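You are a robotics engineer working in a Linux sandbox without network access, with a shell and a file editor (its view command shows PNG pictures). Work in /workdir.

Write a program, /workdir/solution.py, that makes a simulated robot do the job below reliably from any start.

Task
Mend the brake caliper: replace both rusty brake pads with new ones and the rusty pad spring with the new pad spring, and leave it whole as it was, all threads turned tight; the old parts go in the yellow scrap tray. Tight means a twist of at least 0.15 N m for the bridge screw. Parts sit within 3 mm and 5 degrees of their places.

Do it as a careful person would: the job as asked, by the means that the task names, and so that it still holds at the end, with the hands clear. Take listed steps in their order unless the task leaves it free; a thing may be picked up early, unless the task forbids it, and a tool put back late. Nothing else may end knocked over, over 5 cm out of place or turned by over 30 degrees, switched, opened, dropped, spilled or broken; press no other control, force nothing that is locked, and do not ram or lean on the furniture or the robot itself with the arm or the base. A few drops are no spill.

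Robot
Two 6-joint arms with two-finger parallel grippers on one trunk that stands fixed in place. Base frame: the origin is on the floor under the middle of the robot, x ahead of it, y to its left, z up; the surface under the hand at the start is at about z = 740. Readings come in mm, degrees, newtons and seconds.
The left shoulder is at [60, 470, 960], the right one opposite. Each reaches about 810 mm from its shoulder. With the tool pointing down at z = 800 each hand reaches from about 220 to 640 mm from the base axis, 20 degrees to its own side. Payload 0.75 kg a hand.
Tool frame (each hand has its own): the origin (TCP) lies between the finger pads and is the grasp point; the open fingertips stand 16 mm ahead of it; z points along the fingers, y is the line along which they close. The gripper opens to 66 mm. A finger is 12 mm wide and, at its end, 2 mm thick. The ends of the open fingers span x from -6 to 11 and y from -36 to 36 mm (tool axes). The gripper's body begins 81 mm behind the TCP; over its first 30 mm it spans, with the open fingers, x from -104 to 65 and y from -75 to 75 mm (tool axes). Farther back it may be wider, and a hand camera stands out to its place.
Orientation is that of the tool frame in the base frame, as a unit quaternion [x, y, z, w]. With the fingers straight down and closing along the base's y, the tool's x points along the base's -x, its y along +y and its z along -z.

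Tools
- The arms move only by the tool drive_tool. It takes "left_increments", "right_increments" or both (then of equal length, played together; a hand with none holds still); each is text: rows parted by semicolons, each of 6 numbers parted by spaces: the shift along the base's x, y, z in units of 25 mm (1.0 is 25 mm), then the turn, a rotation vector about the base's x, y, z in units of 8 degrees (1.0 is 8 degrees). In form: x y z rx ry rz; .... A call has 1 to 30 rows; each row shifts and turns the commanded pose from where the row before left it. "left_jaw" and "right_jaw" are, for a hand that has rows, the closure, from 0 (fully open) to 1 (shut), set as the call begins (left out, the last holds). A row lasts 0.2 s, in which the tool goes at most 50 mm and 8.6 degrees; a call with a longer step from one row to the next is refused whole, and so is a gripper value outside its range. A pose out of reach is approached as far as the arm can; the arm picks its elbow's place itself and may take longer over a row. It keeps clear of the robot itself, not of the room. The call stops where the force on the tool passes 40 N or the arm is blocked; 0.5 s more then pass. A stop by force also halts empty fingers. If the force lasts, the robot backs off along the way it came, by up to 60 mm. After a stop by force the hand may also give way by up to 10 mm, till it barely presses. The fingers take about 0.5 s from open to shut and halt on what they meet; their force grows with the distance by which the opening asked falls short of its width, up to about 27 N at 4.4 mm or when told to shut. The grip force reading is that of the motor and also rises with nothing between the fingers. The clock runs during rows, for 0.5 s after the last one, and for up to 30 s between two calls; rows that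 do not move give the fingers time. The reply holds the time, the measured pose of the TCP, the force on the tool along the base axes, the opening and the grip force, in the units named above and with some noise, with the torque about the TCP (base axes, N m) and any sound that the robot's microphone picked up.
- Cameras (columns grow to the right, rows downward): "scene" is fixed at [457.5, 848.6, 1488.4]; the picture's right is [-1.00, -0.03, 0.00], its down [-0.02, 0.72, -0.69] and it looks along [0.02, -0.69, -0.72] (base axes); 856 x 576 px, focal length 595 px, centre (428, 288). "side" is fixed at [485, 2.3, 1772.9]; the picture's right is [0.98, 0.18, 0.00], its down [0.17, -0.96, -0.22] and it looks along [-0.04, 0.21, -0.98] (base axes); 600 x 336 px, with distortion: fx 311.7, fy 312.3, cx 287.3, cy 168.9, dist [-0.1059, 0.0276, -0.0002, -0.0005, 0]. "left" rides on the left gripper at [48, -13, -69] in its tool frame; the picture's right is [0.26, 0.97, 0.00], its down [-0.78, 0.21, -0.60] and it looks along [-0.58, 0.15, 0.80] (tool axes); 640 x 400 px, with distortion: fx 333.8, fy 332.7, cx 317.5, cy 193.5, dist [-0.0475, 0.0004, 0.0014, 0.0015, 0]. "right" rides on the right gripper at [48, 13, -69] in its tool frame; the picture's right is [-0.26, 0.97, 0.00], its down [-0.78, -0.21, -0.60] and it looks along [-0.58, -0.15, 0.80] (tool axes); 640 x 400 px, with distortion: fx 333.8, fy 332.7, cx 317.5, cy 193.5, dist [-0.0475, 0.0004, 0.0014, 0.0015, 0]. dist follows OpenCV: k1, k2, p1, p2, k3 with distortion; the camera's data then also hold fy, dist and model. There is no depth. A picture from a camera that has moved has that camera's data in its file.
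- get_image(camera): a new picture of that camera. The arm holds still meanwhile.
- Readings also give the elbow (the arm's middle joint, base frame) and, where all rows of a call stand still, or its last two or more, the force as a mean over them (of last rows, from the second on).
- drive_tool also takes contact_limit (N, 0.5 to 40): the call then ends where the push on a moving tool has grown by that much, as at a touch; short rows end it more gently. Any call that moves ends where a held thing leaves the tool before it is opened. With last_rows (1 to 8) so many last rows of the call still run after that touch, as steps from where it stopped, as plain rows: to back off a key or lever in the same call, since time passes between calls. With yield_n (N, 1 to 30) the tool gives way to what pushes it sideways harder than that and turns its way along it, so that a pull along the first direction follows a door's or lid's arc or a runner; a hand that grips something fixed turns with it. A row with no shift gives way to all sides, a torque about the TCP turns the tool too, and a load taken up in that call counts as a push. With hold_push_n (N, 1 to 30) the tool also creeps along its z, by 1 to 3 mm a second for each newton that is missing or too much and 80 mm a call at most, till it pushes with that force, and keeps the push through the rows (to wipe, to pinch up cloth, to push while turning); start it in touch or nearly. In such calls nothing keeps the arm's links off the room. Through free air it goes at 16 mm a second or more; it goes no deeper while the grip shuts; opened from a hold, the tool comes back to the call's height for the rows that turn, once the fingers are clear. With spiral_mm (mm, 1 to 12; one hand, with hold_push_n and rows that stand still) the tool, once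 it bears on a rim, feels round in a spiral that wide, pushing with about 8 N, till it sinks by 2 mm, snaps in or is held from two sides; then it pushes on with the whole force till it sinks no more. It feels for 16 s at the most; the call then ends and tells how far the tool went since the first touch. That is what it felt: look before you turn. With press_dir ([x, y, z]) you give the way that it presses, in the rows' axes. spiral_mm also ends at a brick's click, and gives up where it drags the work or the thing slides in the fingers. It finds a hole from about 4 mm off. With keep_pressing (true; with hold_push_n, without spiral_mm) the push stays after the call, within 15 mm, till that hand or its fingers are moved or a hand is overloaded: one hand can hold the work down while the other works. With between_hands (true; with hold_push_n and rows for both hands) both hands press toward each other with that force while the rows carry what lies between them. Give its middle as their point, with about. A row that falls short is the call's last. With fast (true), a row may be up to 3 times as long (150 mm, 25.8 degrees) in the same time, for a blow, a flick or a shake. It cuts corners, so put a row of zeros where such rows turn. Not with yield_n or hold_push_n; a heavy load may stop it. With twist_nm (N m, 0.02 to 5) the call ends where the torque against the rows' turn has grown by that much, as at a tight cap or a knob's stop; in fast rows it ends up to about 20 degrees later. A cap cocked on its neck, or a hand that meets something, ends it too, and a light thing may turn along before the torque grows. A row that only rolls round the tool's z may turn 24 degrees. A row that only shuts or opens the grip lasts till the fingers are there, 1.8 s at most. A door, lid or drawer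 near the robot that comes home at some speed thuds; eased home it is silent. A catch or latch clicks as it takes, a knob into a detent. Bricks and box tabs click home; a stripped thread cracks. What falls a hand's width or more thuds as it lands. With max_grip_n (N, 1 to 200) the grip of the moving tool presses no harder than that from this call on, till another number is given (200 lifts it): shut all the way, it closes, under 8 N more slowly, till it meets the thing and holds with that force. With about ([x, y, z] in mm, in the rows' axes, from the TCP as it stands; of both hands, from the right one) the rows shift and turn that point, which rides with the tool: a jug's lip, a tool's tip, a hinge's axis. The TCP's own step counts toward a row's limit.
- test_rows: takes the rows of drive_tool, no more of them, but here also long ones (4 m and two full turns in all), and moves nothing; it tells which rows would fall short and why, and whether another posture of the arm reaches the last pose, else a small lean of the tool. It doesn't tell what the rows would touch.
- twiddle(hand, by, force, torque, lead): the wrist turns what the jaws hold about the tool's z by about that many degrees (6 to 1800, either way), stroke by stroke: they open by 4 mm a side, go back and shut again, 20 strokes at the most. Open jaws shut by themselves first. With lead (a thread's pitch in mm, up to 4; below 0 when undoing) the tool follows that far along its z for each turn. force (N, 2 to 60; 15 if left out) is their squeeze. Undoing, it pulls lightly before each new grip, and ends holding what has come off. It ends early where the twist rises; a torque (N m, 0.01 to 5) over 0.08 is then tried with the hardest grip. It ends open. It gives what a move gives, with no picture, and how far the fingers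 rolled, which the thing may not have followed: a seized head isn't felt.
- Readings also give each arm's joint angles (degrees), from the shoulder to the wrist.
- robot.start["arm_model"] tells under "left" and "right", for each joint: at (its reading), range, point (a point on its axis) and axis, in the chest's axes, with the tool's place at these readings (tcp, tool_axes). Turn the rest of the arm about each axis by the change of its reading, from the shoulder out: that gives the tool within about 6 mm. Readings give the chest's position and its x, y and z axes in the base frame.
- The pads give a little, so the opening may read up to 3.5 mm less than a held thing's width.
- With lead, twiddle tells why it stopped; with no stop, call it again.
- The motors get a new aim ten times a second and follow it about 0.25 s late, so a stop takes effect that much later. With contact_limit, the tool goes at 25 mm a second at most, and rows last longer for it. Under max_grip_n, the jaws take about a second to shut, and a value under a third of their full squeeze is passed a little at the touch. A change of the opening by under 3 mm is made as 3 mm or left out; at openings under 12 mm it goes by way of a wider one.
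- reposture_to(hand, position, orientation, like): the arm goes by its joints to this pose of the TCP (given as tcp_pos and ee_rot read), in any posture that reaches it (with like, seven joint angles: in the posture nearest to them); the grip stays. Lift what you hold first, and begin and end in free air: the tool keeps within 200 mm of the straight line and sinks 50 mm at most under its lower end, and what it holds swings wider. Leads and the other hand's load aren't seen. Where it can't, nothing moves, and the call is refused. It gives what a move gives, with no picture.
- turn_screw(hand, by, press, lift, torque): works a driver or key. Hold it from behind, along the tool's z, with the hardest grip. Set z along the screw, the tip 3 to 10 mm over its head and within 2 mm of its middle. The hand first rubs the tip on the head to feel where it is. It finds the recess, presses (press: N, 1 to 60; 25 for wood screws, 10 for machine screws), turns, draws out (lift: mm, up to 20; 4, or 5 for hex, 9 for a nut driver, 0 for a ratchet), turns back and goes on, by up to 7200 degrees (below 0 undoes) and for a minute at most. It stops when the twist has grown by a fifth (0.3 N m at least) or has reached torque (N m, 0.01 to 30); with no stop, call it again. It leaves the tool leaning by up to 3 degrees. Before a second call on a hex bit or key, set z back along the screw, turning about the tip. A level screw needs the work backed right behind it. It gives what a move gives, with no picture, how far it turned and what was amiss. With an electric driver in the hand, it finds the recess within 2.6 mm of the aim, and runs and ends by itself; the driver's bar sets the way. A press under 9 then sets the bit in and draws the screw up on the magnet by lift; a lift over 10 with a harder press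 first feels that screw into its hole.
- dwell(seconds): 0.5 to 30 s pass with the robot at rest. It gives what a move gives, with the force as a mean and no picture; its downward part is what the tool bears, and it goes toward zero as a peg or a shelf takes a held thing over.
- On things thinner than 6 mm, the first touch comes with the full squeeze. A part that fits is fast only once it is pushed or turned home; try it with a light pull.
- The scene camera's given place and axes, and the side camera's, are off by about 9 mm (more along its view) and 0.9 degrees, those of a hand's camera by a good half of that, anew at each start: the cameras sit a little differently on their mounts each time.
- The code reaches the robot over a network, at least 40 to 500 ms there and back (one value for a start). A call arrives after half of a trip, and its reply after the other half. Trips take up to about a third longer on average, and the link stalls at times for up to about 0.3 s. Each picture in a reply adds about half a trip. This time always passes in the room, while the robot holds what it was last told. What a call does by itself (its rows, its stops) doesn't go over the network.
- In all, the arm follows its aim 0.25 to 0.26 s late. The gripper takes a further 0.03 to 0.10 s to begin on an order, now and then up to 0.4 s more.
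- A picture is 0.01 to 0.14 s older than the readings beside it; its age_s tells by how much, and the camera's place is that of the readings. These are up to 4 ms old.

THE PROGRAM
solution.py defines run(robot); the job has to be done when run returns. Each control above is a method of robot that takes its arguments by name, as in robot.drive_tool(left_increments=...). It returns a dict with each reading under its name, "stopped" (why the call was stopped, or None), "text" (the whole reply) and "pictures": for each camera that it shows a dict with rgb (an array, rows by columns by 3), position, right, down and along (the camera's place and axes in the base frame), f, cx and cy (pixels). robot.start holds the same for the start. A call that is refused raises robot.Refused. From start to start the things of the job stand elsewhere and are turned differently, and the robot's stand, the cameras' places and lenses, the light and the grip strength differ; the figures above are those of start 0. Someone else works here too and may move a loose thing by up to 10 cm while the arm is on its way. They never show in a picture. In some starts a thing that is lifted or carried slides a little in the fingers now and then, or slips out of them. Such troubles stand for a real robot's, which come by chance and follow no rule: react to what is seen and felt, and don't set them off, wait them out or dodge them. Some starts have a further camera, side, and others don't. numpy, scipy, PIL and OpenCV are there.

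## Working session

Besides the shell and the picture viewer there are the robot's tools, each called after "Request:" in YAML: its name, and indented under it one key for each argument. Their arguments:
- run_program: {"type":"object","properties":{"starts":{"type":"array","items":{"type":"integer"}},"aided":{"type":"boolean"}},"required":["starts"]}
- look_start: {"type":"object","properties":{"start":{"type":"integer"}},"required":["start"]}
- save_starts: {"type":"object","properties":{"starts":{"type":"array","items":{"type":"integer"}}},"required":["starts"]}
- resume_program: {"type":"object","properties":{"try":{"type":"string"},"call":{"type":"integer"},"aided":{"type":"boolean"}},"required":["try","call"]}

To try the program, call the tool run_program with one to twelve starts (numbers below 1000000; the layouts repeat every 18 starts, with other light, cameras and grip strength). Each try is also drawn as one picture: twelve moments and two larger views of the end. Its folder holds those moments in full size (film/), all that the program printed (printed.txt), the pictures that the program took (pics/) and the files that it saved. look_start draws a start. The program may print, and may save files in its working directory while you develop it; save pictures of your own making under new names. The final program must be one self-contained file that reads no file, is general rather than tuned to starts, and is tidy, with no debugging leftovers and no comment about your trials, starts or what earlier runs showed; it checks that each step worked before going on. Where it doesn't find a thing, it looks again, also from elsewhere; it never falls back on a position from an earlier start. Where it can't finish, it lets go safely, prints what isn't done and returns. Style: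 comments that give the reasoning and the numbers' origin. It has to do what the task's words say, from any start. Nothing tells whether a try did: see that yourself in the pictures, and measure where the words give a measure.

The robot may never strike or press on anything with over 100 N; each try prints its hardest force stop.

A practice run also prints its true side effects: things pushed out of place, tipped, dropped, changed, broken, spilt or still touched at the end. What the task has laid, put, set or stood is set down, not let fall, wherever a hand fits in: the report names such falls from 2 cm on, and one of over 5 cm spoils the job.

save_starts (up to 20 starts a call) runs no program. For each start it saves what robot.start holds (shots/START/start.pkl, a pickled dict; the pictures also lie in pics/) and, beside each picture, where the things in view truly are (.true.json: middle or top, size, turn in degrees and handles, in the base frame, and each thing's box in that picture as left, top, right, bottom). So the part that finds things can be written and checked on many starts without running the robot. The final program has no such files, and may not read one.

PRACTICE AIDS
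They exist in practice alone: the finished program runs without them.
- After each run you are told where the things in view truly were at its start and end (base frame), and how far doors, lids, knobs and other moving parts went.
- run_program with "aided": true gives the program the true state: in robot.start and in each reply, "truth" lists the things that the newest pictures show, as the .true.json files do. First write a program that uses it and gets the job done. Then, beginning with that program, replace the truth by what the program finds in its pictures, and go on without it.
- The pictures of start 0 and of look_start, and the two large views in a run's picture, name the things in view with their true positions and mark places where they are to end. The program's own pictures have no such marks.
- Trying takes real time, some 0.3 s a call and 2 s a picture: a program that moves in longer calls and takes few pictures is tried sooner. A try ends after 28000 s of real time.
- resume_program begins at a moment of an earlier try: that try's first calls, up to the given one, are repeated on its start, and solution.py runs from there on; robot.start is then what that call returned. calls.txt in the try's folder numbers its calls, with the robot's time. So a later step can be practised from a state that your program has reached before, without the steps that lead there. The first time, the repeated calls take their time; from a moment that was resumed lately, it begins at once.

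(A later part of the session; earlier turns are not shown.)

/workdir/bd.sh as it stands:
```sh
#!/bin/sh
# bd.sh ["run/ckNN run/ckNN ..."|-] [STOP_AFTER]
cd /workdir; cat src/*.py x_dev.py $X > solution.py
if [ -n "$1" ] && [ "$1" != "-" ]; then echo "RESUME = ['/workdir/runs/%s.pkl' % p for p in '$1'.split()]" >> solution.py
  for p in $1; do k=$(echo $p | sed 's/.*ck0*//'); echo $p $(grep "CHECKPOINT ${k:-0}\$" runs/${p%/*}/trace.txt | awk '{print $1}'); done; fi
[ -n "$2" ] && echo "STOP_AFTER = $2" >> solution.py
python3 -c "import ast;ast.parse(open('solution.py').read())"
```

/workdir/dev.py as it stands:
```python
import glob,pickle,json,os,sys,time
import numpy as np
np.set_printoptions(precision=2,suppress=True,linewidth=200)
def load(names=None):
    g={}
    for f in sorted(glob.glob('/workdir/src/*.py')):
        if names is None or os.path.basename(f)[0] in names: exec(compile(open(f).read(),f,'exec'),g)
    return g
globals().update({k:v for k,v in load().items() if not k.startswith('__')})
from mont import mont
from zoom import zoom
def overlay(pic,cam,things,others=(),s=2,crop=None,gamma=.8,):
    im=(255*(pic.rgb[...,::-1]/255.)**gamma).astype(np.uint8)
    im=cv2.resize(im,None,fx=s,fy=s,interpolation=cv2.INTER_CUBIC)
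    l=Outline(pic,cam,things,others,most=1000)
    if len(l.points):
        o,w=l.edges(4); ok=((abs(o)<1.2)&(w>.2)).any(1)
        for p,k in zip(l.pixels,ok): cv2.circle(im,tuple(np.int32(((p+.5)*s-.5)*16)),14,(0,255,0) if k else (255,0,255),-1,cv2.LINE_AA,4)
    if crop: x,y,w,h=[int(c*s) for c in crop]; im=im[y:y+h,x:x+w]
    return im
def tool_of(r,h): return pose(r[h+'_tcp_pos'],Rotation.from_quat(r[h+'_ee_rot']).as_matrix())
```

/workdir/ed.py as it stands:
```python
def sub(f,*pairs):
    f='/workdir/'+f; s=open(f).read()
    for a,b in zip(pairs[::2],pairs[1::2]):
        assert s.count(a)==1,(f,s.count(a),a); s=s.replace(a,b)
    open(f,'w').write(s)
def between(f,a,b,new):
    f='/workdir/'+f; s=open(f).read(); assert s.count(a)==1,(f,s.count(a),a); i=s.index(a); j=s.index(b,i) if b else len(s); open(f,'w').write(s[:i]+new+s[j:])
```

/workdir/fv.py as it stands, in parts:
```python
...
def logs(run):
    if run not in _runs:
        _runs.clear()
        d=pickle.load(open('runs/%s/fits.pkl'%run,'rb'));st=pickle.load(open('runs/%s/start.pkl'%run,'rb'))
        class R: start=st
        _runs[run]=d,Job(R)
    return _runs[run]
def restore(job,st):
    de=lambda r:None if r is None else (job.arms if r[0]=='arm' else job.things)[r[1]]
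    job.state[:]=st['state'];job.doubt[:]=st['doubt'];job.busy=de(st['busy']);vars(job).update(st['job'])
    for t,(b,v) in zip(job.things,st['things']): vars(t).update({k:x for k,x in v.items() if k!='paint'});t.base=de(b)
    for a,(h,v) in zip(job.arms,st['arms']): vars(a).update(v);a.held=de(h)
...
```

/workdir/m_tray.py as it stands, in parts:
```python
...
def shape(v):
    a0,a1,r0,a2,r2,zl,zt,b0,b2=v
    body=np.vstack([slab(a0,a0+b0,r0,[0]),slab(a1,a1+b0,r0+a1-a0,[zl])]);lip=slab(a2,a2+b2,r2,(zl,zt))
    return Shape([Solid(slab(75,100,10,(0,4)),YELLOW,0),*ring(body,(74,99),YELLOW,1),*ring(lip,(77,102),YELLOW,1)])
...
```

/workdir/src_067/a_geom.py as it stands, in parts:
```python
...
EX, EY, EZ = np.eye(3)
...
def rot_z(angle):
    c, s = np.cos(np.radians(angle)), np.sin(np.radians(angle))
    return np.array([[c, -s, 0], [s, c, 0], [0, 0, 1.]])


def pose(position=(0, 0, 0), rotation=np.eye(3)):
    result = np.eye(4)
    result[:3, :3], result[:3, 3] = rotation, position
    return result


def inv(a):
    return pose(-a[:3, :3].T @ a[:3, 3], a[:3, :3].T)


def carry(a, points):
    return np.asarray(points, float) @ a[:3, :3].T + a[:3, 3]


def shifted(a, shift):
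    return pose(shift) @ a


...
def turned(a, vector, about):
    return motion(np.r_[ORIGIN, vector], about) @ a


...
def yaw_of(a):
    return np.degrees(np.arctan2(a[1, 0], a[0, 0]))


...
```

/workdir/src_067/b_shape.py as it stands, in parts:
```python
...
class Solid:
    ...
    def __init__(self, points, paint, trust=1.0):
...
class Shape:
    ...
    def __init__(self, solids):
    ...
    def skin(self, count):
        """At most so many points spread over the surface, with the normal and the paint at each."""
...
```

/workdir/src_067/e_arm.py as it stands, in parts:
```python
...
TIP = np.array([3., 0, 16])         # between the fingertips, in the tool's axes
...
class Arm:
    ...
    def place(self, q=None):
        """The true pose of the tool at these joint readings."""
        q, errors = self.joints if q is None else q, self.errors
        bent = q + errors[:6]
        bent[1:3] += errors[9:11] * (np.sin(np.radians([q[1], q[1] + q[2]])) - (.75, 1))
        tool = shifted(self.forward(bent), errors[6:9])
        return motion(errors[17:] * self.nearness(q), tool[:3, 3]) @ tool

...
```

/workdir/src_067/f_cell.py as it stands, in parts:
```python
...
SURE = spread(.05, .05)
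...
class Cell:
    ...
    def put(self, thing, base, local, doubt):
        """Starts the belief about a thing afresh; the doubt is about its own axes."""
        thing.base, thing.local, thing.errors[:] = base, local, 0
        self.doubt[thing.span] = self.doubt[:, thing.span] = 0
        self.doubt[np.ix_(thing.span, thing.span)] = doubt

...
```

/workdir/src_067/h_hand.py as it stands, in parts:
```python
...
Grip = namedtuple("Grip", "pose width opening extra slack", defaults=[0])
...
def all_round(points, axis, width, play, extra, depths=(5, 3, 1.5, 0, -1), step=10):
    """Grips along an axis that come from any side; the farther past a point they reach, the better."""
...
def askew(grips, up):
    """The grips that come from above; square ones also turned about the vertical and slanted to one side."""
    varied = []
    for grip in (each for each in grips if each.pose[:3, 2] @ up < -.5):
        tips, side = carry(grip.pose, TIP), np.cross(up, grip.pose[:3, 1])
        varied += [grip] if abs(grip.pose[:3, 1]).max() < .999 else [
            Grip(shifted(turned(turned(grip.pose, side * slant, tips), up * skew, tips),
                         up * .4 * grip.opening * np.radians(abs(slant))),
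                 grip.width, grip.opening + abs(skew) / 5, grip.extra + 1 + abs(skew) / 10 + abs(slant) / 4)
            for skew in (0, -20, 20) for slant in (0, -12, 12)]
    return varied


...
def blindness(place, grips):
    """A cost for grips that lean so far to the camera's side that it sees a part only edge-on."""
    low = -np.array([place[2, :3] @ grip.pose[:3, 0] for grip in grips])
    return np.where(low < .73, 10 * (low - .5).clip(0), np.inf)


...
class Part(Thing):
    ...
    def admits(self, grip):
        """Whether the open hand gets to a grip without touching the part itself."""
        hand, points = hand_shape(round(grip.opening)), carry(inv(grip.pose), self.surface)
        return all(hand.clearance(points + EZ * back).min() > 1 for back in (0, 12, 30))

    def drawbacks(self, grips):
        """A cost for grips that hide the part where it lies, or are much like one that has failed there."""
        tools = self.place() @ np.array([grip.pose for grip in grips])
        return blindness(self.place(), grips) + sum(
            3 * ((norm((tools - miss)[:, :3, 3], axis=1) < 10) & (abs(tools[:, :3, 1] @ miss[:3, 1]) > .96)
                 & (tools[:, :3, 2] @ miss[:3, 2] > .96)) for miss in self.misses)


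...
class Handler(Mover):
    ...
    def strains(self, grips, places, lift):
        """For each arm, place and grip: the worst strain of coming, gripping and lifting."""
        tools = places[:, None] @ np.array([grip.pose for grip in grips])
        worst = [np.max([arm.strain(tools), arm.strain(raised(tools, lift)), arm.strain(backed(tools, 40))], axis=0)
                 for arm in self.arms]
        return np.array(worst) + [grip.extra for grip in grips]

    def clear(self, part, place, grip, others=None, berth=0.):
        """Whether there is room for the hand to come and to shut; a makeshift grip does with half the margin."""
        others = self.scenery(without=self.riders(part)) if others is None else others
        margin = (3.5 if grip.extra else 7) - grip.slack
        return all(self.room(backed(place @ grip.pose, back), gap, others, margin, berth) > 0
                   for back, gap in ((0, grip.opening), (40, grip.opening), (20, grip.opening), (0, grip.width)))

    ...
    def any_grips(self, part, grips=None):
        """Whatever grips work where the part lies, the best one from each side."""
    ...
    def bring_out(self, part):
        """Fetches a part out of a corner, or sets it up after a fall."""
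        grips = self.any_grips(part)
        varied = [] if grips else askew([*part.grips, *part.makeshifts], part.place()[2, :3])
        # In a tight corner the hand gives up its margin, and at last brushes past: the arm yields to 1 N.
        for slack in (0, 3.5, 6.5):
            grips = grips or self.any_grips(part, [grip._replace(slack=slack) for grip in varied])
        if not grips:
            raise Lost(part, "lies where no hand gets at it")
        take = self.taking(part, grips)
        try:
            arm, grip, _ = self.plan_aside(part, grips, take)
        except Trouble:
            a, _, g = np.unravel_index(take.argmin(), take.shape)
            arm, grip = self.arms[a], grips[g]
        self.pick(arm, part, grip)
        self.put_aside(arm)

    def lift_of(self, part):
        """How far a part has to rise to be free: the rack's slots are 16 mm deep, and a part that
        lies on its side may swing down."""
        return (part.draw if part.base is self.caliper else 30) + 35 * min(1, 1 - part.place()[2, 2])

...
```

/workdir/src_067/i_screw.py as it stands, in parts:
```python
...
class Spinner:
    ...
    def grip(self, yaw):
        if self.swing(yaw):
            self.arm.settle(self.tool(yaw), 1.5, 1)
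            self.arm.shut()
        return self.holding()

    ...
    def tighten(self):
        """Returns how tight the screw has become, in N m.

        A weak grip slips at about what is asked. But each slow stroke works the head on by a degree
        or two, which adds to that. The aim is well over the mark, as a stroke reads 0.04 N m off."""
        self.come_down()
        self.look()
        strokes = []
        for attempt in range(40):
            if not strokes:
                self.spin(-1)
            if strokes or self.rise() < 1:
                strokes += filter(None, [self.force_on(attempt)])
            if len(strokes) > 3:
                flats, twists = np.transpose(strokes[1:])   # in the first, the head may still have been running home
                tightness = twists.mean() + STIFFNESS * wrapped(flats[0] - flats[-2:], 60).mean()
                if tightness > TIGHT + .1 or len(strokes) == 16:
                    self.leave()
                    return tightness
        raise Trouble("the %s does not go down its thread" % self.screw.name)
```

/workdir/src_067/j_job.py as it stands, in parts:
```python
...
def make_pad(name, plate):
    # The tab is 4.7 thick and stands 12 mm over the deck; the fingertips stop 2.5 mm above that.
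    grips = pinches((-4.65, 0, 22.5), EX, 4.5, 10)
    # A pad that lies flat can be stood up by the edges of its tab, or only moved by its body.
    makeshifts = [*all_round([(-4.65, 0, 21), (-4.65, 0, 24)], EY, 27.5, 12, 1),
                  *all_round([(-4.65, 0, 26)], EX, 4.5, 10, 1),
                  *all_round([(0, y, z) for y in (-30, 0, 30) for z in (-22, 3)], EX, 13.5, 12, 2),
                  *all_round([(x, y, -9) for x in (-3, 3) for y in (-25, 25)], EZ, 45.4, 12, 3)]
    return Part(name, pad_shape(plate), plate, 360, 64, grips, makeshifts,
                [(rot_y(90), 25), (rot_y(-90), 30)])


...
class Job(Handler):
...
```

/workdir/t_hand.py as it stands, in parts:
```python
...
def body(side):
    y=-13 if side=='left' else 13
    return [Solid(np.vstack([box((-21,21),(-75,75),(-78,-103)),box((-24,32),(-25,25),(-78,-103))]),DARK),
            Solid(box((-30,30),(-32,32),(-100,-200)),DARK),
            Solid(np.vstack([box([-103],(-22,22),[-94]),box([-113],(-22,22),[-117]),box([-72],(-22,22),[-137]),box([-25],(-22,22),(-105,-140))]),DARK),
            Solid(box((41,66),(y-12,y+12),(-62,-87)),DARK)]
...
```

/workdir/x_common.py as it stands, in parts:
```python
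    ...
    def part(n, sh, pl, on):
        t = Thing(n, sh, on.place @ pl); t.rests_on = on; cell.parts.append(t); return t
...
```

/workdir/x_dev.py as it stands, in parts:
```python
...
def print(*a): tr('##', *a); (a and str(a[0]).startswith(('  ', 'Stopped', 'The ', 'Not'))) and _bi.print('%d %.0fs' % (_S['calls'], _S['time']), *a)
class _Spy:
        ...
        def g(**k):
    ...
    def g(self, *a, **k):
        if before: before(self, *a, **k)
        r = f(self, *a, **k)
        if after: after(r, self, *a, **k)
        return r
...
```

```bash
cd /workdir && cat t_cover.py mock.py; grep -n "def hand_shape" -B2 -A32 src/*.py | cut -d- -f3-; grep -n "^TIP" src/*.py; grep -n "    def room" -A22 src/*.py | cut -d- -f3-; grep -n "    def strain" -A26 src/e_arm.py | cut -d- -f2-; nproc
```

```text
# how often a fallen part near the caliper offers no grip, under various relaxations
from fv import *
rng=np.random.default_rng(int(sys.argv[1]))
def feasible(job,part,grips,margin):
    here=part.place();others=job.scenery(without=[part])
    costs=job.strains(grips,here[None],job.lift_of(part)).min(0)[0]+blindness(here,grips)
    for g in np.argsort(costs)[:np.isfinite(costs).sum()]:
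        G_=grips[g];t=here@G_.pose
        if all(job.room(backed(t,k),gap,others,margin)>0 for k,gap in ((0,G_.opening),(40,G_.opening),(20,G_.opening),(0,G_.width))) and part.admits(G_): return True
    return False
def variants(part,grips,here):
    up=here[2,:3];out=[]
    ok=[g for g in grips if (here@g.pose)[2,2]<-.5]
    for g in ok:
        tip=carry(g.pose,TIP);side=unit(np.cross(up,g.pose[:3,1]))
        for skew,slant in ((20,0),(-20,0),(0,12),(0,-12),(20,12),(20,-12),(-20,12),(-20,-12)):
            p=turned(turned(g.pose,side*slant,tip),up*skew,tip);p=shifted(p,up*.4*g.opening*abs(np.sin(np.radians(slant))))
            out.append(g._replace(pose=p,opening=g.opening+4*(skew!=0)))
    return out
res=[]
for run in sys.argv[2:]:
    d,job=logs(run)
    for n in range(30):
        restore(job,pickle.load(open('runs/%s/ck04.pkl'%run,'rb'))['st'])
        kind=rng.integers(4);part=job.old_spring if kind<2 else job.old_pads[0]
        rest=[part.flats[0],part.flats[-1],part.flats[1],part.flats[-1]][kind]
        job.put(part,None,None,SURE);others=job.scenery()
        while True:
            xy=job.caliper.place()[:2,3]+rng.normal(0,1,2)*(75,120);P=pose((*xy,0),rot_z(rng.uniform(0,360)))@rest
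            pts=carry(P,part.shape.spots);job.floor=0;g=job.gaps(pts,others).min();job.floor=BENCH
            if 1<g<45: break
        job.put(part,None,P,SURE);grips=[*part.grips,*part.makeshifts]
        r=[feasible(job,part,grips,3.5)]
        for f in (lambda:feasible(job,part,grips,0),lambda:feasible(job,part,grips,-3)): r.append(r[-1] or f())
        V=None if r[0] else variants(part,grips,P)
        r.append(r[0] or feasible(job,part,V,3.5));r.append(r[-1] or r[1] or feasible(job,part,V,0));r.append(r[-1] or r[2] or feasible(job,part,V,-3))
        res.append([kind,*r])
        if not r[-1]: print(run,kind,(xy-job.caliper.place()[:2,3]).round(),round(yaw_of(P@inv(rest))),'gap %.0f'%g)
res=np.array(res,float)
for k in range(4): print(k,(res[:,0]==k).sum(),res[res[:,0]==k,1:].mean(0))
from dev import *
import dev
from layouts import one
G=Job.__init__.__globals__
class Mock:
    class Refused(Exception): pass
    def __init__(s,n):
        s.start=pickle.load(open('shots/%d/start.pkl'%n,'rb'));s.r={k:v for k,v in s.start.items() if k!='pictures'};s.r['stopped']=None;s.r['text']='';s.cmd={};s.q={};s.calls=0;s.rows=0
    def set(s,side,T):
        a=s.job.arms[side=='right'];s.cmd[side]=T;q=a.inverse(T)-SAG;q=s.q[side]=np.clip(s.q.get(side,q),q-FRICTION,q+FRICTION)
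        T=a.forward(q);s.r[side+'_tcp_pos']=T[:3,3];s.r[side+'_ee_rot']=Rotation.from_matrix(T[:3,:3]).as_quat();return dict(s.r)
    def reposture_to(s,hand,position,orientation,like): return s.set(hand,pose(position,Rotation.from_quat(orientation).as_matrix()))
    def drive_tool(s,**k):
        side='left' if 'left_increments' in k else 'right';T=s.cmd[side];s.calls+=1
        for row in k[side+'_increments'].split(';'):
            T=motion(np.array(row.split(),float)*(25,25,25,8,8,8),T[:3,3])@T;s.rows+=1;s.set(side,T)
        if side+'_jaw' in k: s.r[side+'_finger_gap']=max(66*(1-k[side+'_jaw']),s.want if k[side+'_jaw']==1 else 0)
        return s.set(side,T)
def trial(n,spring=None):
    m=Mock(n);j=Job(m);m.job=j;c=np.array(one(n,'pad bridge')['centre'][:2]);sp=one(n,'new pad spring');log=[]
    P=lambda xy,yaw=0:pose((*xy,BENCH),rot_z(yaw))
    T={j.caliper:P(c),j.rack:P(c+(50,-260)),j.key:P(c+(-155,-314)),j.tray:P(c+(10,280),2),j.new_spring:P(sp['centre'][:2],sp['yaw']+90) if spring is None else P(spring[:2],spring[2])}
    def find(thing,tries=0):
        j.put(thing,None,T[thing],SURE)
        j.inspect(thing,200+1.2*thing.shape.radius);return True
    j.find=find;j.learn=lambda *a,**k:True;j.snap=lambda a:None;j.check_tray=lambda *a:();j.sort_out=lambda *a:None;j.bare=lambda p:np.ones(len(p),bool)
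    j.inspect=lambda t,d,b=0,arms=None,along=():bool(j.view(np.r_[t.place()[:2,3],carry(t.place(),t.shape.corners)[:,2].max()],d,b,arms) or print('noview',t.name,d,b))
    pick=j.pick;sd=j.set_down;hv=j.hover
    lean=lambda a:angle_between(a.place()[:3,2],-EZ)
    def pk(a,p,g): m.want=g.width;x=g.extra;pick(a,p,g);log.append('%s%s%d/%d'%(a.side[0].upper(),'x'*int(x>0),lean(a),a.joints[2]))
    def sdn(a,b,l):
        sd(a,b,l);log.append('>%s/%d'%('tray' if b else '(%d,%d)'%tuple(l[:2,3]),a.joints[2]))
    def hov(a,s,h): r=hv(a,s,h);log.append('>seat/%d'%a.joints[2]);return r
    j.pick,j.set_down,j.hover=pk,sdn,hov
    t0=time.time()
    for name,step in j.steps():
        if 'screw' in name:
            if 'undo' in name: s=Spinner(j,j.screws['second' in name]);s.come_down();s.swing(s.low);s.swing(s.high);s.leave();log.append('%s%d:%d'%(s.arm.side[0].upper(),s.lean,s.high-s.low))
            continue
        try: step();log.append('|')
        except Trouble as e: log.append('FAIL %s: %s'%(name,e));break
    print(n,c,' '.join(log),'%ds %dcalls %drows'%(time.time()-t0,m.calls,m.rows),flush=True)
if __name__=='__main__':
    for n in map(int,sys.argv[1:]): trial(n)

@lru_cache(maxsize=70)
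src/c_parts.py:42:def hand_shape(gap):
    """What may touch things: the fingers, their rail, the motor, a camera on either side, the wrist."""
    y = gap / 2
    bow = np.vstack([box((-17.5, 17), (y + 4, y + 21), [-23]), box((-23, 23), (y + 6, y + 38), [-40]),
                     box((-19, 19), (y + 6, y + 42), [-80])])
    rail = np.vstack([box((-21, 21), (-75, 75), (-79, -103)), box((-24, 33), (-25, 25), (-79, -103))])
    housing = np.vstack([box([x], (-22, 22), [z]) for x, z in ((-103, -94), (-113, -117), (-72, -140),
                                                               (-25, -105), (-25, -140))])
    bodies = [bow, bow * (1, -1, 1), rail, box((-30, 30), (-32, 32), (-100, -190)), housing,
              box((36, 66), (-25, 25), (-65, -95)), box((-38, 38), (-38, 38), (-165, -240))]
    return Shape([*finger_shape(gap).solids[::2], *(Solid(points, DARK) for points in bodies)])


def stand_shape():
    """The table that the arms stand on; it is higher than the bench."""
    return Shape([Solid(box((-200, 235), (-700, 700), (0, 150)), DARK, 0)])


def ring(points, halves, paint, trust):
    """Four solids that make up a convex body with an upright rectangular opening through it."""
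    solids = []
    for side in (1, -1):
        for axis, half in enumerate(halves):
            outer = points[side * points[:, axis] > 0]
            inner = outer.copy()
            inner[:, axis] = side * half
            solids.append(Solid(np.vstack([outer, inner]), paint, trust))
    return solids


def caliper_shape():
    """Lengthwise along y. The window for the pads is 52 by 84; four pieces surround it."""
    face = slab(37.9, 67.7, 6.5, (DECK - .4, DECK - .2))
src/e_arm.py:8:TIP = np.array([3., 0, 16])         # between the fingertips, in the tool's axes
src/g_move.py:54:    def room(self, tool, gap, obstacles, margin=0., berth=0.):
        """The least distance between the hand and anything else.

        It is counted beyond a margin, which shrinks to nothing toward the fingertips."""
        hand = hand_shape(round(gap))
        points = np.vstack([hand.corners, hand.spots[::5]])
        margins = margin * np.clip((TIP[2] - points[:, 2] - 8) / 35, 0, 1)
        least = (self.gaps(carry(tool, points), obstacles, berth) - margins).min()
        for shape, place in obstacles:
            corners = carry(inv(tool) @ place, shape.corners[::3])
            corners = corners[corners[:, 2] < -50]
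            least = min(least, hand.clearance(corners).min(initial=60) - margin - berth)
        return least

    def use(self, arm):
        """Only one arm is over the bench at a time."""
        if self.busy not in (None, arm):
            self.go(self.busy, PARKED)
        self.busy = arm

    def way(self, arm, goal):
        """Joints along as low an arch to a goal as the things in between allow; None if none does."""
        load = self.riders(arm.held) if arm.held else []

src/g_move.py:81:        def room(q):
            tool = arm.place(q)
            return min(self.room(tool, arm.gap, obstacles), self.gaps(carry(tool, cargo), obstacles).min())

        start, pace = arm.joints, 4 if load else 6
        needed, best = min(20, room(start) - 3, room(goal) - 3), (-np.inf,)
        for lift in (0, 4, 8, 13, 20, 30)[min(2 * self.bumps, 4):]:
            high = hoisted(start, lift), hoisted(goal, lift)
            path = sweep(start, high[0], 3) + sweep(*high, pace) + sweep(high[1], goal, 3)
            best = max(best, (min(room(q) for q in path), -lift, path if lift else path[1:-1]))
            if best[0] >= needed:
                break
        return best[2] if best[0] >= min(needed, 6) and room(start) > 1 else None

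    def go(self, arm, goal):
        """Goes to joint angles; a hand that is hemmed in first rises straight up."""
        for _ in range(4):
            path = self.way(arm, goal)
            if path:
                stopped = arm.follow(path)
                if stopped:
                    self.bumps += "force" in stopped    # something unknown is about, so later arches go higher
                    self.snags.append(carry(arm.place(), TIP))
102:    def strain(self, tools):
        """How ill poses suit the arm: its aim scatters as it stretches and as the hand leans."""
        q = self.rough_joints(tools)
        lean = np.degrees(np.arccos(np.clip(-tools[..., 2, 2], -1, 1)))
        spare = np.minimum(q - LOWEST, HIGHEST - q).min(-1)
        cost = (np.clip(50 - q[..., 2], 0, None) / 11) ** 2 + (lean / 22) ** 2 + (q[..., 5] / 200) ** 2
        return np.where((spare > 3) & (lean < 68), cost + np.clip(7 - spare, 0, None) ** 2 / 4, np.inf)

    def nearness(self, q):
        return np.exp(-.5 * np.sum(((q - self.seen_at) / (15, 15, 25, 25, 25, 80)) ** 2))

    def place(self, q=None):
        """The true pose of the tool at these joint readings."""
        q, errors = self.joints if q is None else q, self.errors
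        bent = q + errors[:6]
        bent[1:3] += errors[9:11] * (np.sin(np.radians([q[1], q[1] + q[2]])) - (.75, 1))
        tool = shifted(self.forward(bent), errors[6:9])
        return motion(errors[17:] * self.nearness(q), tool[:3, 3]) @ tool

    def camera(self, tool=None):
        return (self.place() if tool is None else tool) @ motion(self.errors[11:17], TIP) @ self.mount

    def joints_for(self, tool):
        """The readings at which the tool truly has this pose; None if the arm cannot take it."""
        q = self.rough_joints(tool)
        for _ in range(2):
            q = self.inverse(tool @ inv(self.place(q)) @ self.forward(q))
2
```

```bash
cd /workdir && grep -n "def finger_shape" -B1 -A22 src/c_parts.py | cut -d- -f2-; cat fv.py | head -30; cat > t_bite.py <<'E'
# which grips the planner offers for flat pads far out, and how well both fingers reach the part
from fv import *
G=Job.__init__.__globals__
d,job=logs('074_start198')
restore(job,d['fits'][-1]['st'])
pad=job.new_pads[1]
def bite(part,grip):
    p=carry(inv(grip.pose),part.surface)
    p=p[(abs(p[:,0]-TIP[0])<5)&(p[:,2]>-5)]
    return min(TIP[2]-p[s*p[:,1]>.3*grip.width,2].min(initial=30) for s in (1,-1))
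rest=pad.flats[1] if pad.flats[1][2,0]<0 else pad.flats[2]
base_yaw=yaw_of(pad.place()@inv(rest))
for x,y,dy in ((607,-93,-30),(606,-85,-19),(612,-73,0),(613,-71,3)):
    P=pose((x,y,0),rot_z(base_yaw+dy))@rest
    job.put(pad,None,P,SURE);pad.misses=[]
    t=time.time();g0=job.any_grips(pad)
    V=askew([*pad.grips,*pad.makeshifts],P[2,:3])
    print(x,y,dy,'tab dir',P[:2,2],len(g0),len(V))
    for slack in (0,3.5,6.5):
        gs=job.any_grips(pad,[g._replace(slack=slack) for g in V])
        print('  ',slack,len(gs),'%.1fs'%(time.time()-t),[(g.width,round(g.extra,1),round(bite(pad,g),1)) for g in gs[:8]])
E
python3 t_bite.py
```

```text
@lru_cache(maxsize=200)
31:def finger_shape(gap):
    """Both fingers at an opening, in the tool's axes: a wedge to the tip, and the bow behind it."""
    y = gap / 2
    wedge = np.vstack([box((-2, 8), (y, y + 1.7), [16]), box((-16.6, 16.1), (y + 4, y + 19.7), [-25])])
    bow = np.vstack([box((-17.5, 17), (y + 4, y + 21), [-23]), box((-22, 20), [y + 38], [-36]),
                     box((-36, 27), (y + 9, y + 42), [-80])])
    return Shape([Solid(points * (1, side, 1), DARK, trust)
                  for side in (1, -1) for points, trust in ((wedge, 1), (bow, 0))])


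@lru_cache(maxsize=70)
def hand_shape(gap):
    """What may touch things: the fingers, their rail, the motor, a camera on either side, the wrist."""
    y = gap / 2
    bow = np.vstack([box((-17.5, 17), (y + 4, y + 21), [-23]), box((-23, 23), (y + 6, y + 38), [-40]),
                     box((-19, 19), (y + 6, y + 42), [-80])])
    rail = np.vstack([box((-21, 21), (-75, 75), (-79, -103)), box((-24, 33), (-25, 25), (-79, -103))])
    housing = np.vstack([box([x], (-22, 22), [z]) for x, z in ((-103, -94), (-113, -117), (-72, -140),
                                                               (-25, -105), (-25, -140))])
    bodies = [bow, bow * (1, -1, 1), rail, box((-30, 30), (-32, 32), (-100, -190)), housing,
              box((36, 66), (-25, 25), (-65, -95)), box((-38, 38), (-38, 38), (-165, -240))]
    return Shape([*finger_shape(gap).solids[::2], *(Solid(points, DARK) for points in bodies)])

# offline replay of logged fits:  fv.py run:fit run:fit ...  -> v/fv.png
from dev import *
import cv2
G=Job.__init__.__globals__
_runs={}
def logs(run):
    if run not in _runs:
        _runs.clear()
        d=pickle.load(open('runs/%s/fits.pkl'%run,'rb'));st=pickle.load(open('runs/%s/start.pkl'%run,'rb'))
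        class R: start=st
        _runs[run]=d,Job(R)
    return _runs[run]
def restore(job,st):
    de=lambda r:None if r is None else (job.arms if r[0]=='arm' else job.things)[r[1]]
    job.state[:]=st['state'];job.doubt[:]=st['doubt'];job.busy=de(st['busy']);vars(job).update(st['job'])
    for t,(b,v) in zip(job.things,st['things']): vars(t).update({k:x for k,x in v.items() if k!='paint'});t.base=de(b)
    for a,(h,v) in zip(job.arms,st['arms']): vars(a).update(v);a.held=de(h)
def pic(run,n):
    d,job=logs(run);p=d['pics'][n];return Picture(dict(p,rgb=cv2.imdecode(p['rgb'],1)),job.casts[p['camera']])
def state(run,k):
    d,job=logs(run);f=d['fits'][k];restore(job,f['st']);arm=job.arms[f['side']=='right']
    return job,pic(run,f['pic']),arm,job.things[f['thing']] if f['thing'] is not None else arm.fingers,f
def tile(job,p,arm,thing,size=330,paint=None):
    px=p.pixels(carry(inv(arm.camera())@thing.place(),thing.shape.corners));lo,hi=px.min(0),px.max(0);w=min(400,max(hi-lo)+40);c=np.clip((lo+hi)/2,w/2,p.size-w/2)
    s=size/w;crop=(*(c-w/2),w,w);im=overlay(p,arm.camera(),[(thing.shape,thing.place())],job.scenery(arm,[thing]),s,crop);out=[cv2.resize(im,(size,size))]
    if paint is not None:
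        x,y,w,_=map(int,crop);out.append(cv2.resize(cv2.cvtColor(np.uint8(255*p.paint[paint][y:y+w,x:x+w]),cv2.COLOR_GRAY2BGR),(size,size)))
    return np.vstack(out)
if __name__=='__main__':
    ims=[]
607 -93 -30 tab dir [ 1.   -0.07] 0 6660
   0 6 2.5s [(27.5, 7.7, np.float64(2.2)), (45.4, 10.2, np.float64(-1.2)), (45.4, 9.7, np.float64(0.3)), (45.4, 9.7, np.float64(0.7)), (27.5, 8.2, np.float64(0.2)), (45.4, 9.7, np.float64(0.7))]
   3.5 8 4.1s [(27.5, 7.7, np.float64(2.2)), (27.5, 8.7, np.float64(-1.8)), (45.4, 10.2, np.float64(-1.2)), (45.4, 9.7, np.float64(0.3)), (45.4, 9.7, np.float64(0.7)), (45.4, 11.0, np.float64(-3.1)), (27.5, 8.2, np.float64(0.2)), (45.4, 9.7, np.float64(0.7))]
   6.5 8 5.7s [(27.5, 7.7, np.float64(2.2)), (27.5, 7.7, np.float64(2.2)), (45.4, 10.2, np.float64(-1.2)), (45.4, 9.7, np.float64(0.3)), (45.4, 9.7, np.float64(0.7)), (45.4, 10.7, np.float64(-2.1)), (27.5, 8.2, np.float64(0.2)), (45.4, 9.7, np.float64(0.7))]
606 -85 -19 tab dir [0.99 0.12] 0 6660
   0 2 1.4s [(27.5, 8.2, np.float64(0.8)), (27.5, 7.7, np.float64(1.9))]
   3.5 4 2.1s [(45.4, 8.7, np.float64(-3.8)), (27.5, 8.2, np.float64(0.8)), (27.5, 7.7, np.float64(1.9)), (45.4, 11.0, np.float64(-3.1))]
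   6.5 5 3.0s [(45.4, 8.7, np.float64(-3.3)), (45.4, 8.7, np.float64(-3.8)), (27.5, 8.2, np.float64(0.8)), (27.5, 7.7, np.float64(1.9)), (45.4, 10.7, np.float64(-2.1))]
612 -73 0 tab dir [0.9  0.44] 0 6660
   0 2 0.6s [(27.5, 9.0, np.float64(-2.1)), (27.5, 9.0, np.float64(-1.8))]
   3.5 2 0.8s [(27.5, 9.0, np.float64(-2.1)), (27.5, 9.0, np.float64(-1.8))]
   6.5 2 0.9s [(27.5, 9.0, np.float64(-2.1)), (27.5, 9.0, np.float64(-1.8))]
613 -71 3 tab dir [0.88 0.48] 0 6660
   0 0 0.6s []
   3.5 0 0.8s []
   6.5 0 0.9s []
```

```bash
cd /workdir && cat > t_bite2.py <<'E'
from fv import *
G=Job.__init__.__globals__
d,job=logs('074_start198')
restore(job,d['fits'][-1]['st'])
pad=job.new_pads[1]
fine=np.vstack([pad.shape.spots,pad.shape.skin(6000)[0]])
def bite(part,grip):
    p=carry(inv(grip.pose),fine)
    p=p[(abs(p[:,0]-TIP[0])<5)&(p[:,2]>-5)]
    return min(TIP[2]-p[s*p[:,1]>.3*grip.width,2].min(initial=30) for s in (1,-1))
def askew2(grips,up,skews=(0,-20,20),slants=(0,-12,12),lifts=(0,)):
    varied=[]
    for grip in (each for each in grips if each.pose[:3,2]@up<-.5):
        tips,side=carry(grip.pose,TIP),np.cross(up,grip.pose[:3,1])
        varied+=[grip] if abs(grip.pose[:3,1]).max()<.999 else [
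            Grip(shifted(turned(turned(grip.pose,side*slant,tips),up*skew,tips),up*lift*.4*grip.opening*np.radians(abs(slant))),
                 grip.width,grip.opening+abs(skew)/5,grip.extra+1+abs(skew)/10+abs(slant)/4) for skew in skews for slant in slants for lift in lifts]
    return varied
def why(P,V):
    costs=job.strains(V,P[None],job.lift_of(pad)).min(0)[0]; b=blindness(P,V)
    A=[g for g,c in zip(V,costs+b) if np.isfinite(c)]
    B=[g for g in A if bite(pad,g)>2]; C=[g for g in B if pad.admits(g)]
    return len(V),len(A),len(B),len(C),[sum(job.clear(pad,P,g._replace(slack=s)) for g in C) for s in (0,3.5,6.5)],[(g.width,carry(g.pose,TIP).round(),g.pose[:3,2].round(1)) for g in C if job.clear(pad,P,g)][:2]
rest=pad.flats[1] if pad.flats[1][2,0]<0 else pad.flats[2]
base_yaw=yaw_of(pad.place()@inv(rest))
base=[*pad.grips,*pad.makeshifts]
more=base+all_round([(-4.65,0,27)],EY,27.5,12,2)
for x,y,dy in ((607,-93,-30),(606,-85,-19),(612,-73,0),(613,-71,3)):
    P=pose((x,y,0),rot_z(base_yaw+dy))@rest
    job.put(pad,None,P,SURE);pad.misses=[];up=P[2,:3]
    print(x,y,dy)
    print('  square',*why(P,base));print('  square+',*why(P,more))
    print('  nolift',*why(P,askew2(base,up)));print('  nolift+',*why(P,askew2(more,up)))
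    print('  rich',*why(P,askew2(more,up,(0,-15,15,-30,30),(0,-10,10,-20,20),(0,-.6))))
E
time python3 t_bite2.py
```

```text
607 -93 -30
  square 4718 49 49 38 [0, 0, 0] []
  square+ 5078 51 51 38 [0, 0, 0] []
  nolift 6660 747 722 384 [2, 2, 2] [(27.5, array([-5.,  0., 21.]), array([0.8, 0.3, 0.4])), (27.5, array([-6.,  0., 21.]), array([0.8, 0.3, 0.4]))]
  nolift+ 7650 823 794 384 [2, 2, 2] [(27.5, array([-5.,  0., 21.]), array([0.8, 0.3, 0.4])), (27.5, array([-6.,  0., 21.]), array([0.8, 0.3, 0.4]))]
  rich 42500 4642 4392 1965 [16, 16, 16] [(27.5, array([-5.,  0., 20.]), array([0.7, 0.5, 0.4])), (27.5, array([-5.,  0., 24.]), array([0.8, 0.4, 0.5]))]
606 -85 -19
  square 4718 40 40 0 [0, 0, 0] []
  square+ 5078 59 59 3 [3, 3, 3] [(27.5, array([-4.,  0., 28.]), array([0.8, 0. , 0.6])), (27.5, array([-5.,  0., 27.]), array([0.8, 0. , 0.6]))]
  nolift 6660 456 448 198 [2, 2, 2] [(27.5, array([-5.,  0., 21.]), array([0.8, 0.3, 0.4])), (27.5, array([-6.,  0., 21.]), array([0.8, 0.3, 0.4]))]
  nolift+ 7650 526 515 201 [5, 5, 5] [(27.5, array([-5.,  0., 21.]), array([0.8, 0.3, 0.4])), (27.5, array([-6.,  0., 21.]), array([0.8, 0.3, 0.4]))]
  rich 42500 3769 3558 1552 [17, 17, 17] [(27.5, array([-5.,  0., 20.]), array([0.7, 0.5, 0.4])), (27.5, array([-5.,  0., 24.]), array([0.8, 0.4, 0.5]))]
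612 -73 0
  square 4718 20 20 0 [0, 0, 0] []
  square+ 5078 29 29 3 [3, 3, 3] [(27.5, array([-4.,  0., 28.]), array([0.8, 0. , 0.6])), (27.5, array([-5.,  0., 27.]), array([0.8, 0. , 0.6]))]
  nolift 6660 128 128 0 [0, 0, 0] []
  nolift+ 7650 180 180 3 [3, 3, 3] [(27.5, array([-4.,  0., 28.]), array([0.8, 0. , 0.6])), (27.5, array([-5.,  0., 27.]), array([0.8, 0. , 0.6]))]
  rich 42500 1603 1500 400 [8, 15, 20] [(27.5, array([-4.,  0., 28.]), array([0.8, 0. , 0.6])), (27.5, array([-4.,  0., 28.]), array([0.8, 0. , 0.6]))]
613 -71 3
  square 4718 20 20 0 [0, 0, 0] []
  square+ 5078 29 29 3 [3, 3, 3] [(27.5, array([-4.,  0., 28.]), array([0.8, 0. , 0.6])), (27.5, array([-5.,  0., 27.]), array([0.8, 0. , 0.6]))]
  nolift 6660 126 126 0 [0, 0, 0] []
  nolift+ 7650 175 175 3 [3, 3, 3] [(27.5, array([-4.,  0., 28.]), array([0.8, 0. , 0.6])), (27.5, array([-5.,  0., 27.]), array([0.8, 0. , 0.6]))]
  rich 42500 1293 1213 237 [6, 6, 6] [(27.5, array([-4.,  0., 28.]), array([0.8, 0. , 0.6])), (27.5, array([-4.,  0., 28.]), array([0.8, 0. , 0.6]))]
real	0m44.829s
user	0m44.932s
sys	0m0.160s
```

```bash
cd /workdir && python3 - <<'E'
from ed import sub
import glob
h=glob.glob('src/h_*.py')[0]
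sub(h,'''    """The grips that come from above; square ones also turned about the vertical and slanted to one side."""
''','''    """The grips that come from above; square ones also turned about the vertical and slanted to one side.

    A slanted one is offered raised, for its lower fingertip's sake, and as it is, for the upper one's."""
''','''                         up * .4 * grip.opening * np.radians(abs(slant))),
                 grip.width, grip.opening + abs(skew) / 5, grip.extra + 1 + abs(skew) / 10 + abs(slant) / 4)
            for skew in (0, -20, 20) for slant in (0, -12, 12)]
''','''                         up * rise * grip.opening * np.radians(abs(slant))),
                 grip.width, grip.opening + abs(skew) / 5, grip.extra + 1.4 - rise + abs(skew) / 10 + abs(slant) / 4)
            for skew in (0, -20, 20) for slant, rise in ((0, .4), (-12, .4), (12, .4), (-12, 0), (12, 0))]
''','''    def drawbacks(self, grips):''','''    def bites(self, grip):
        """Whether both fingertips, 10 mm wide, get 3 mm past the part's edge; that allows for the arm's scatter."""
        x, y, z = (carry(inv(grip.pose), self.surface) - TIP).T
        y = y[(abs(x) < 5) & (abs(z + 12) < 9)]
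        return min(y.max(initial=0), -y.min(initial=0)) > .3 * grip.width

    def drawbacks(self, grips):''','''        varied = [] if grips else askew([*part.grips, *part.makeshifts], part.place()[2, :3])
''','''        varied = [] if grips else [*filter(part.bites, askew([*part.grips, *part.makeshifts], part.place()[2, :3]))]
''')
sub('src/j_job.py','''    # A pad that lies flat can be stood up by the edges of its tab, or only moved by its body.
    makeshifts = [*all_round([(-4.65, 0, 21), (-4.65, 0, 24)], EY, 27.5, 12, 1),
''','''    # A pad that lies flat can be stood up by the edges of its tab, or only moved by its body.
    # A hand that has to lean far over the body finds room only at the tab's very end.
    makeshifts = [*all_round([(-4.65, 0, 21), (-4.65, 0, 24)], EY, 27.5, 12, 1),
                  *all_round([(-4.65, 0, 27)], EY, 27.5, 12, 3),
''')
sub('src/i_screw.py','for attempt in range(40):','for attempt in range(50):','len(strokes) == 16','len(strokes) == 22')
E
./build.sh; cat > t_bite3.py <<'E'
from fv import *
import sys
G=Job.__init__.__globals__
d,job=logs('074_start198')
restore(job,d['fits'][-1]['st'])
pad=job.new_pads[1]
rest=pad.flats[1] if pad.flats[1][2,0]<0 else pad.flats[2]
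base_yaw=yaw_of(pad.place()@inv(rest))
def offer(part):
    grips=job.any_grips(part); kind='sq'
    varied=[] if grips else [*filter(part.bites,askew([*part.grips,*part.makeshifts],part.place()[2,:3]))]
    for slack in (0,3.5,6.5):
        if not grips: kind='ask%s'%slack
        grips=grips or job.any_grips(part,[g._replace(slack=slack) for g in varied])
    return kind,grips,len(varied)
for x,y,dy in ((607,-93,-30),(606,-85,-19),(612,-73,0),(613,-71,3)):
    P=pose((x,y,0),rot_z(base_yaw+dy))@rest
    job.put(pad,None,P,SURE);pad.misses=[];t=time.time()
    k,gs,n=offer(pad);print(x,y,dy,k,n,'%.1fs'%(time.time()-t),[(g.width,carry(g.pose,TIP).round(),g.pose[:3,2].round(1),g.pose[:3,1].round(1),pad.bites(g)) for g in gs[:3]])
sp=job.new_spring
for up in (EZ,-EZ):
    V=askew([*sp.grips,*sp.makeshifts],up); 
    for w in (18.5,20,37.3): print(up,w,sum(g.width==w for g in V),sum(sp.bites(g) for g in V if g.width==w))
E
head -12 dev.py; python3 t_bite3.py
```

```text
import glob,pickle,json,os,sys,time
import numpy as np
np.set_printoptions(precision=2,suppress=True,linewidth=200)
def load(names=None):
    g={}
    for f in sorted(glob.glob('/workdir/src/*.py')):
        if names is None or os.path.basename(f)[0] in names: exec(compile(open(f).read(),f,'exec'),g)
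    return g
globals().update({k:v for k,v in load().items() if not k.startswith('__')})
from mont import mont
from zoom import zoom
def overlay(pic,cam,things,others=(),s=2,crop=None,gamma=.8,):
607 -93 -30 ask0 7818 2.4s [(27.5, array([-4.,  0., 30.]), array([0.8, 0.3, 0.4]), array([-0.2,  0.9, -0.3]), np.True_), (27.5, array([-4.,  0., 30.]), array([0.7, 0.4, 0.5]), array([-0.2,  0.9, -0.3]), np.True_)]
606 -85 -19 sq 0 0.0s [(27.5, array([-5.,  0., 26.]), array([0.8, 0. , 0.6]), array([0., 1., 0.]), np.True_)]
612 -73 0 sq 0 0.0s [(27.5, array([-5.,  0., 26.]), array([0.8, 0. , 0.6]), array([0., 1., 0.]), np.True_)]
613 -71 3 sq 0 0.0s [(27.5, array([-5.,  0., 26.]), array([0.8, 0. , 0.6]), array([0., 1., 0.]), np.True_)]
[0. 0. 1.] 18.5 7200 5200
[0. 0. 1.] 20 6156 5886
[0. 0. 1.] 37.3 6652 4192
[-0. -0. -1.] 18.5 7800 7736
[-0. -0. -1.] 20 0 0
[-0. -0. -1.] 37.3 4140 2484
```

```bash
cd /workdir && python3 - <<'E'
from ed import sub
import glob
h=glob.glob('src/h_*.py')[0]
sub(h,'''        """Whether both fingertips, 10 mm wide, get 3 mm past the part's edge; that allows for the arm's scatter."""''',
'''        """Whether the middle of each finger gets 3 mm past the part's edge, which allows for the arm's scatter."""''',
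'(abs(x) < 5) & (abs(z + 12) < 9)','(abs(x) < 2.5) & (abs(z + 12) < 9)')
E
python3 t_bite3.py; sed -i 's/if _S\[.n.\] > 4/if _S["n"] > 7/' x_198.py; X=x_198.py ./bd.sh -
```

```text
607 -93 -30 ask0 6520 2.1s [(27.5, array([-4.,  0., 30.]), array([0.7, 0.4, 0.5]), array([-0.2,  0.9, -0.3]), np.True_)]
606 -85 -19 sq 0 0.0s [(27.5, array([-5.,  0., 26.]), array([0.8, 0. , 0.6]), array([0., 1., 0.]), np.True_)]
612 -73 0 sq 0 0.1s [(27.5, array([-5.,  0., 26.]), array([0.8, 0. , 0.6]), array([0., 1., 0.]), np.True_)]
613 -71 3 sq 0 0.0s [(27.5, array([-5.,  0., 26.]), array([0.8, 0. , 0.6]), array([0., 1., 0.]), np.True_)]
[0. 0. 1.] 18.5 7200 4248
[0. 0. 1.] 20 6156 5244
[0. 0. 1.] 37.3 6652 3108
[-0. -0. -1.] 18.5 7800 7690
[-0. -0. -1.] 20 0 0
[-0. -0. -1.] 37.3 4140 1556
```

Request:
resume_program:
  try: "072_start198"
  call: 517
  aided: true

```text
start 198: the program ran to its end; ended at 1642 s after 262 calls; force stops 1, the hardest at 40 N; side effects: bc key was pushed out of place; picture: runs/075_start198/film.png
truly, at the start (base frame, mm): new brake pad middle [498.0, -110.0, 776.0], turned -90.0 degrees; new brake pad middle [552.0, -110.0, 776.0], turned -90.0 degrees; new pad spring middle [417.0, -27.0, 746.0], turned 41.0 degrees; pad bridge middle [475.0, 150.0, 844.0], turned -90.0 degrees; bridge screw middle [475.0, 206.0, 843.0], turned -90.0 degrees; bridge screw middle [475.0, 94.0, 843.0], turned -90.0 degrees; rusty brake pad middle [456.0, 150.0, 816.0], turned -90.0 degrees; rusty brake pad middle [494.0, 150.0, 816.0], turned 90.0 degrees; rusty pad spring middle [475.0, 150.0, 836.0], turned -90.0 degrees; scrap top [485.0, 430.0, 744.0], turned -88.0 degrees; green t-handle hex key middle [320.0, -164.0, 800.0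], turned -180.0 degrees; yellow scrap tray middle [485.0, 430.0, 760.0], turned -88.0 degrees
truly, at the end (base frame, mm): new brake pad middle [498.0, -110.0, 776.0], turned -90.0 degrees; new brake pad middle [457.0, 149.0, 816.0], turned -90.0 degrees; new pad spring middle [417.0, -27.0, 746.0], turned 41.0 degrees; pad bridge middle [511.0, 249.0, 838.0], turned 51.0 degrees; bridge screw middle [475.0, 206.0, 849.0], turned -26.0 degrees; bridge screw middle [545.0, 293.0, 830.0], turned -130.0 degrees; rusty brake pad middle [536.0, 396.0, 776.0], turned -88.0 degrees; rusty brake pad middle [469.0, 465.0, 776.0], turned 172.0 degrees; rusty pad spring middle [454.0, 390.0, 750.0], turned -108.0 degrees; scrap top [485.0, 430.0, 744.0], turned -88.0 degrees; green t-handle hex key middle [322.0, -162.0, 800.0], turned -137.0 degrees; yellow scrap tray middle [485.0, 430.0, 760.0], turned -88.0 degrees; caliper leaflet middle [774.0, 314.0, 873.0], turned -104.0 degrees
grasp right 27.5 39.5 5.0 0 tips [-5.4  0.  26.4] z [0.8 0.  0.6] q [ 41.  76.  36. -40.  40.  62.]
  before shut: tips in pad [-4.8  0.3 25.9] z [0.8 0.  0.6] y [-0.  1. -0.] tipz 751.6 pad [604.8 -93.  746.7] [-1. -0.  0.] [([607.0, -93.0, 747.0], -88.0, 90)] F [-15.4, -13.4, 5.1]
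  shut 27.6 p21 [([607.0, -93.0, 747.0], -87.0, 90)]
82 1322s   the new pad slipped out of the fingers; trying again
grasp right 27.5 39.5 2.2 0 tips [-3.2  0.  24.5] z [0.9 0.  0.3] q [ 41.  38. 107.  -7.  52.  -5.]
  before shut: tips in pad [-3.3  0.4 25. ] z [ 0.9 -0.   0.3] y [-0. -1. -0.] tipz 749.8 pad [ 307.4 -283.   746.6] [-1.  0. -0.] [([308.0, -282.0, 747.0], 140.0, 90)] F [1.5, 1.7, 4.9]
  shut 27.6 p35 [([309.0, -283.0, 747.0], 141.0, 90)]
134 1428s   the new pad met something above its place; trying again
grasp right 27.5 39.5 1.0 0 tips [-0.8  0.  20.8] z [ 0.8  0.  -0.6] q [10. 49. 98. 55. 50. 46.]
  before shut: tips in pad [-0.6  0.  20.3] z [ 0.8  0.  -0.6] y [-0.  1.  0.] tipz 747.3 pad [ 419.9 -249.   746.7] [-1.  0.  0.] [([423.0, -248.0, 747.0], -171.0, 90)] F [10.6, 1.6, -9.0]
  shut 27.6 p44 [([422.0, -248.0, 747.0], -171.0, 90)]
grasp right 4.5 14.5 0.0 0 tips [-4.7  0.  22.8] z [ 0.  -0.1 -1. ] q [35. 38. 91. -2. 45.  6.]
  before shut: tips in pad [-4.   1.2 22.6] z [ 0.  -0.1 -1. ] y [ 1. -0.  0.] tipz 794.5 pad [ 423.  -224.4  771.9] [-0.  0.  1.] [([424.0, -223.0, 772.0], 29.0, 0)] F [0.7, 0.6, 4.3]
  shut 4.7 p51 [([424.0, -223.0, 772.0], 29.0, 0)]
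grasp left 4.5 14.5 0.0 0 tips [-4.7  0.  22.5] z [ 0.  0. -1.] q [-61.  55.  60.   3.  63. -73.]
  before shut: tips in pad [-5.3 -0.7 22.1] z [ 0.  0. -1.] y [ 1. -0.  0.] tipz 794.1 pad [322.2  26.  772. ] [-0. -0.  1.] [([325.0, 27.0, 772.0], 9.0, 0)] F [-0.6, 1.8, -5.0]
  shut 4.7 p58 [([326.0, 26.0, 772.0], 9.0, 1)]
```

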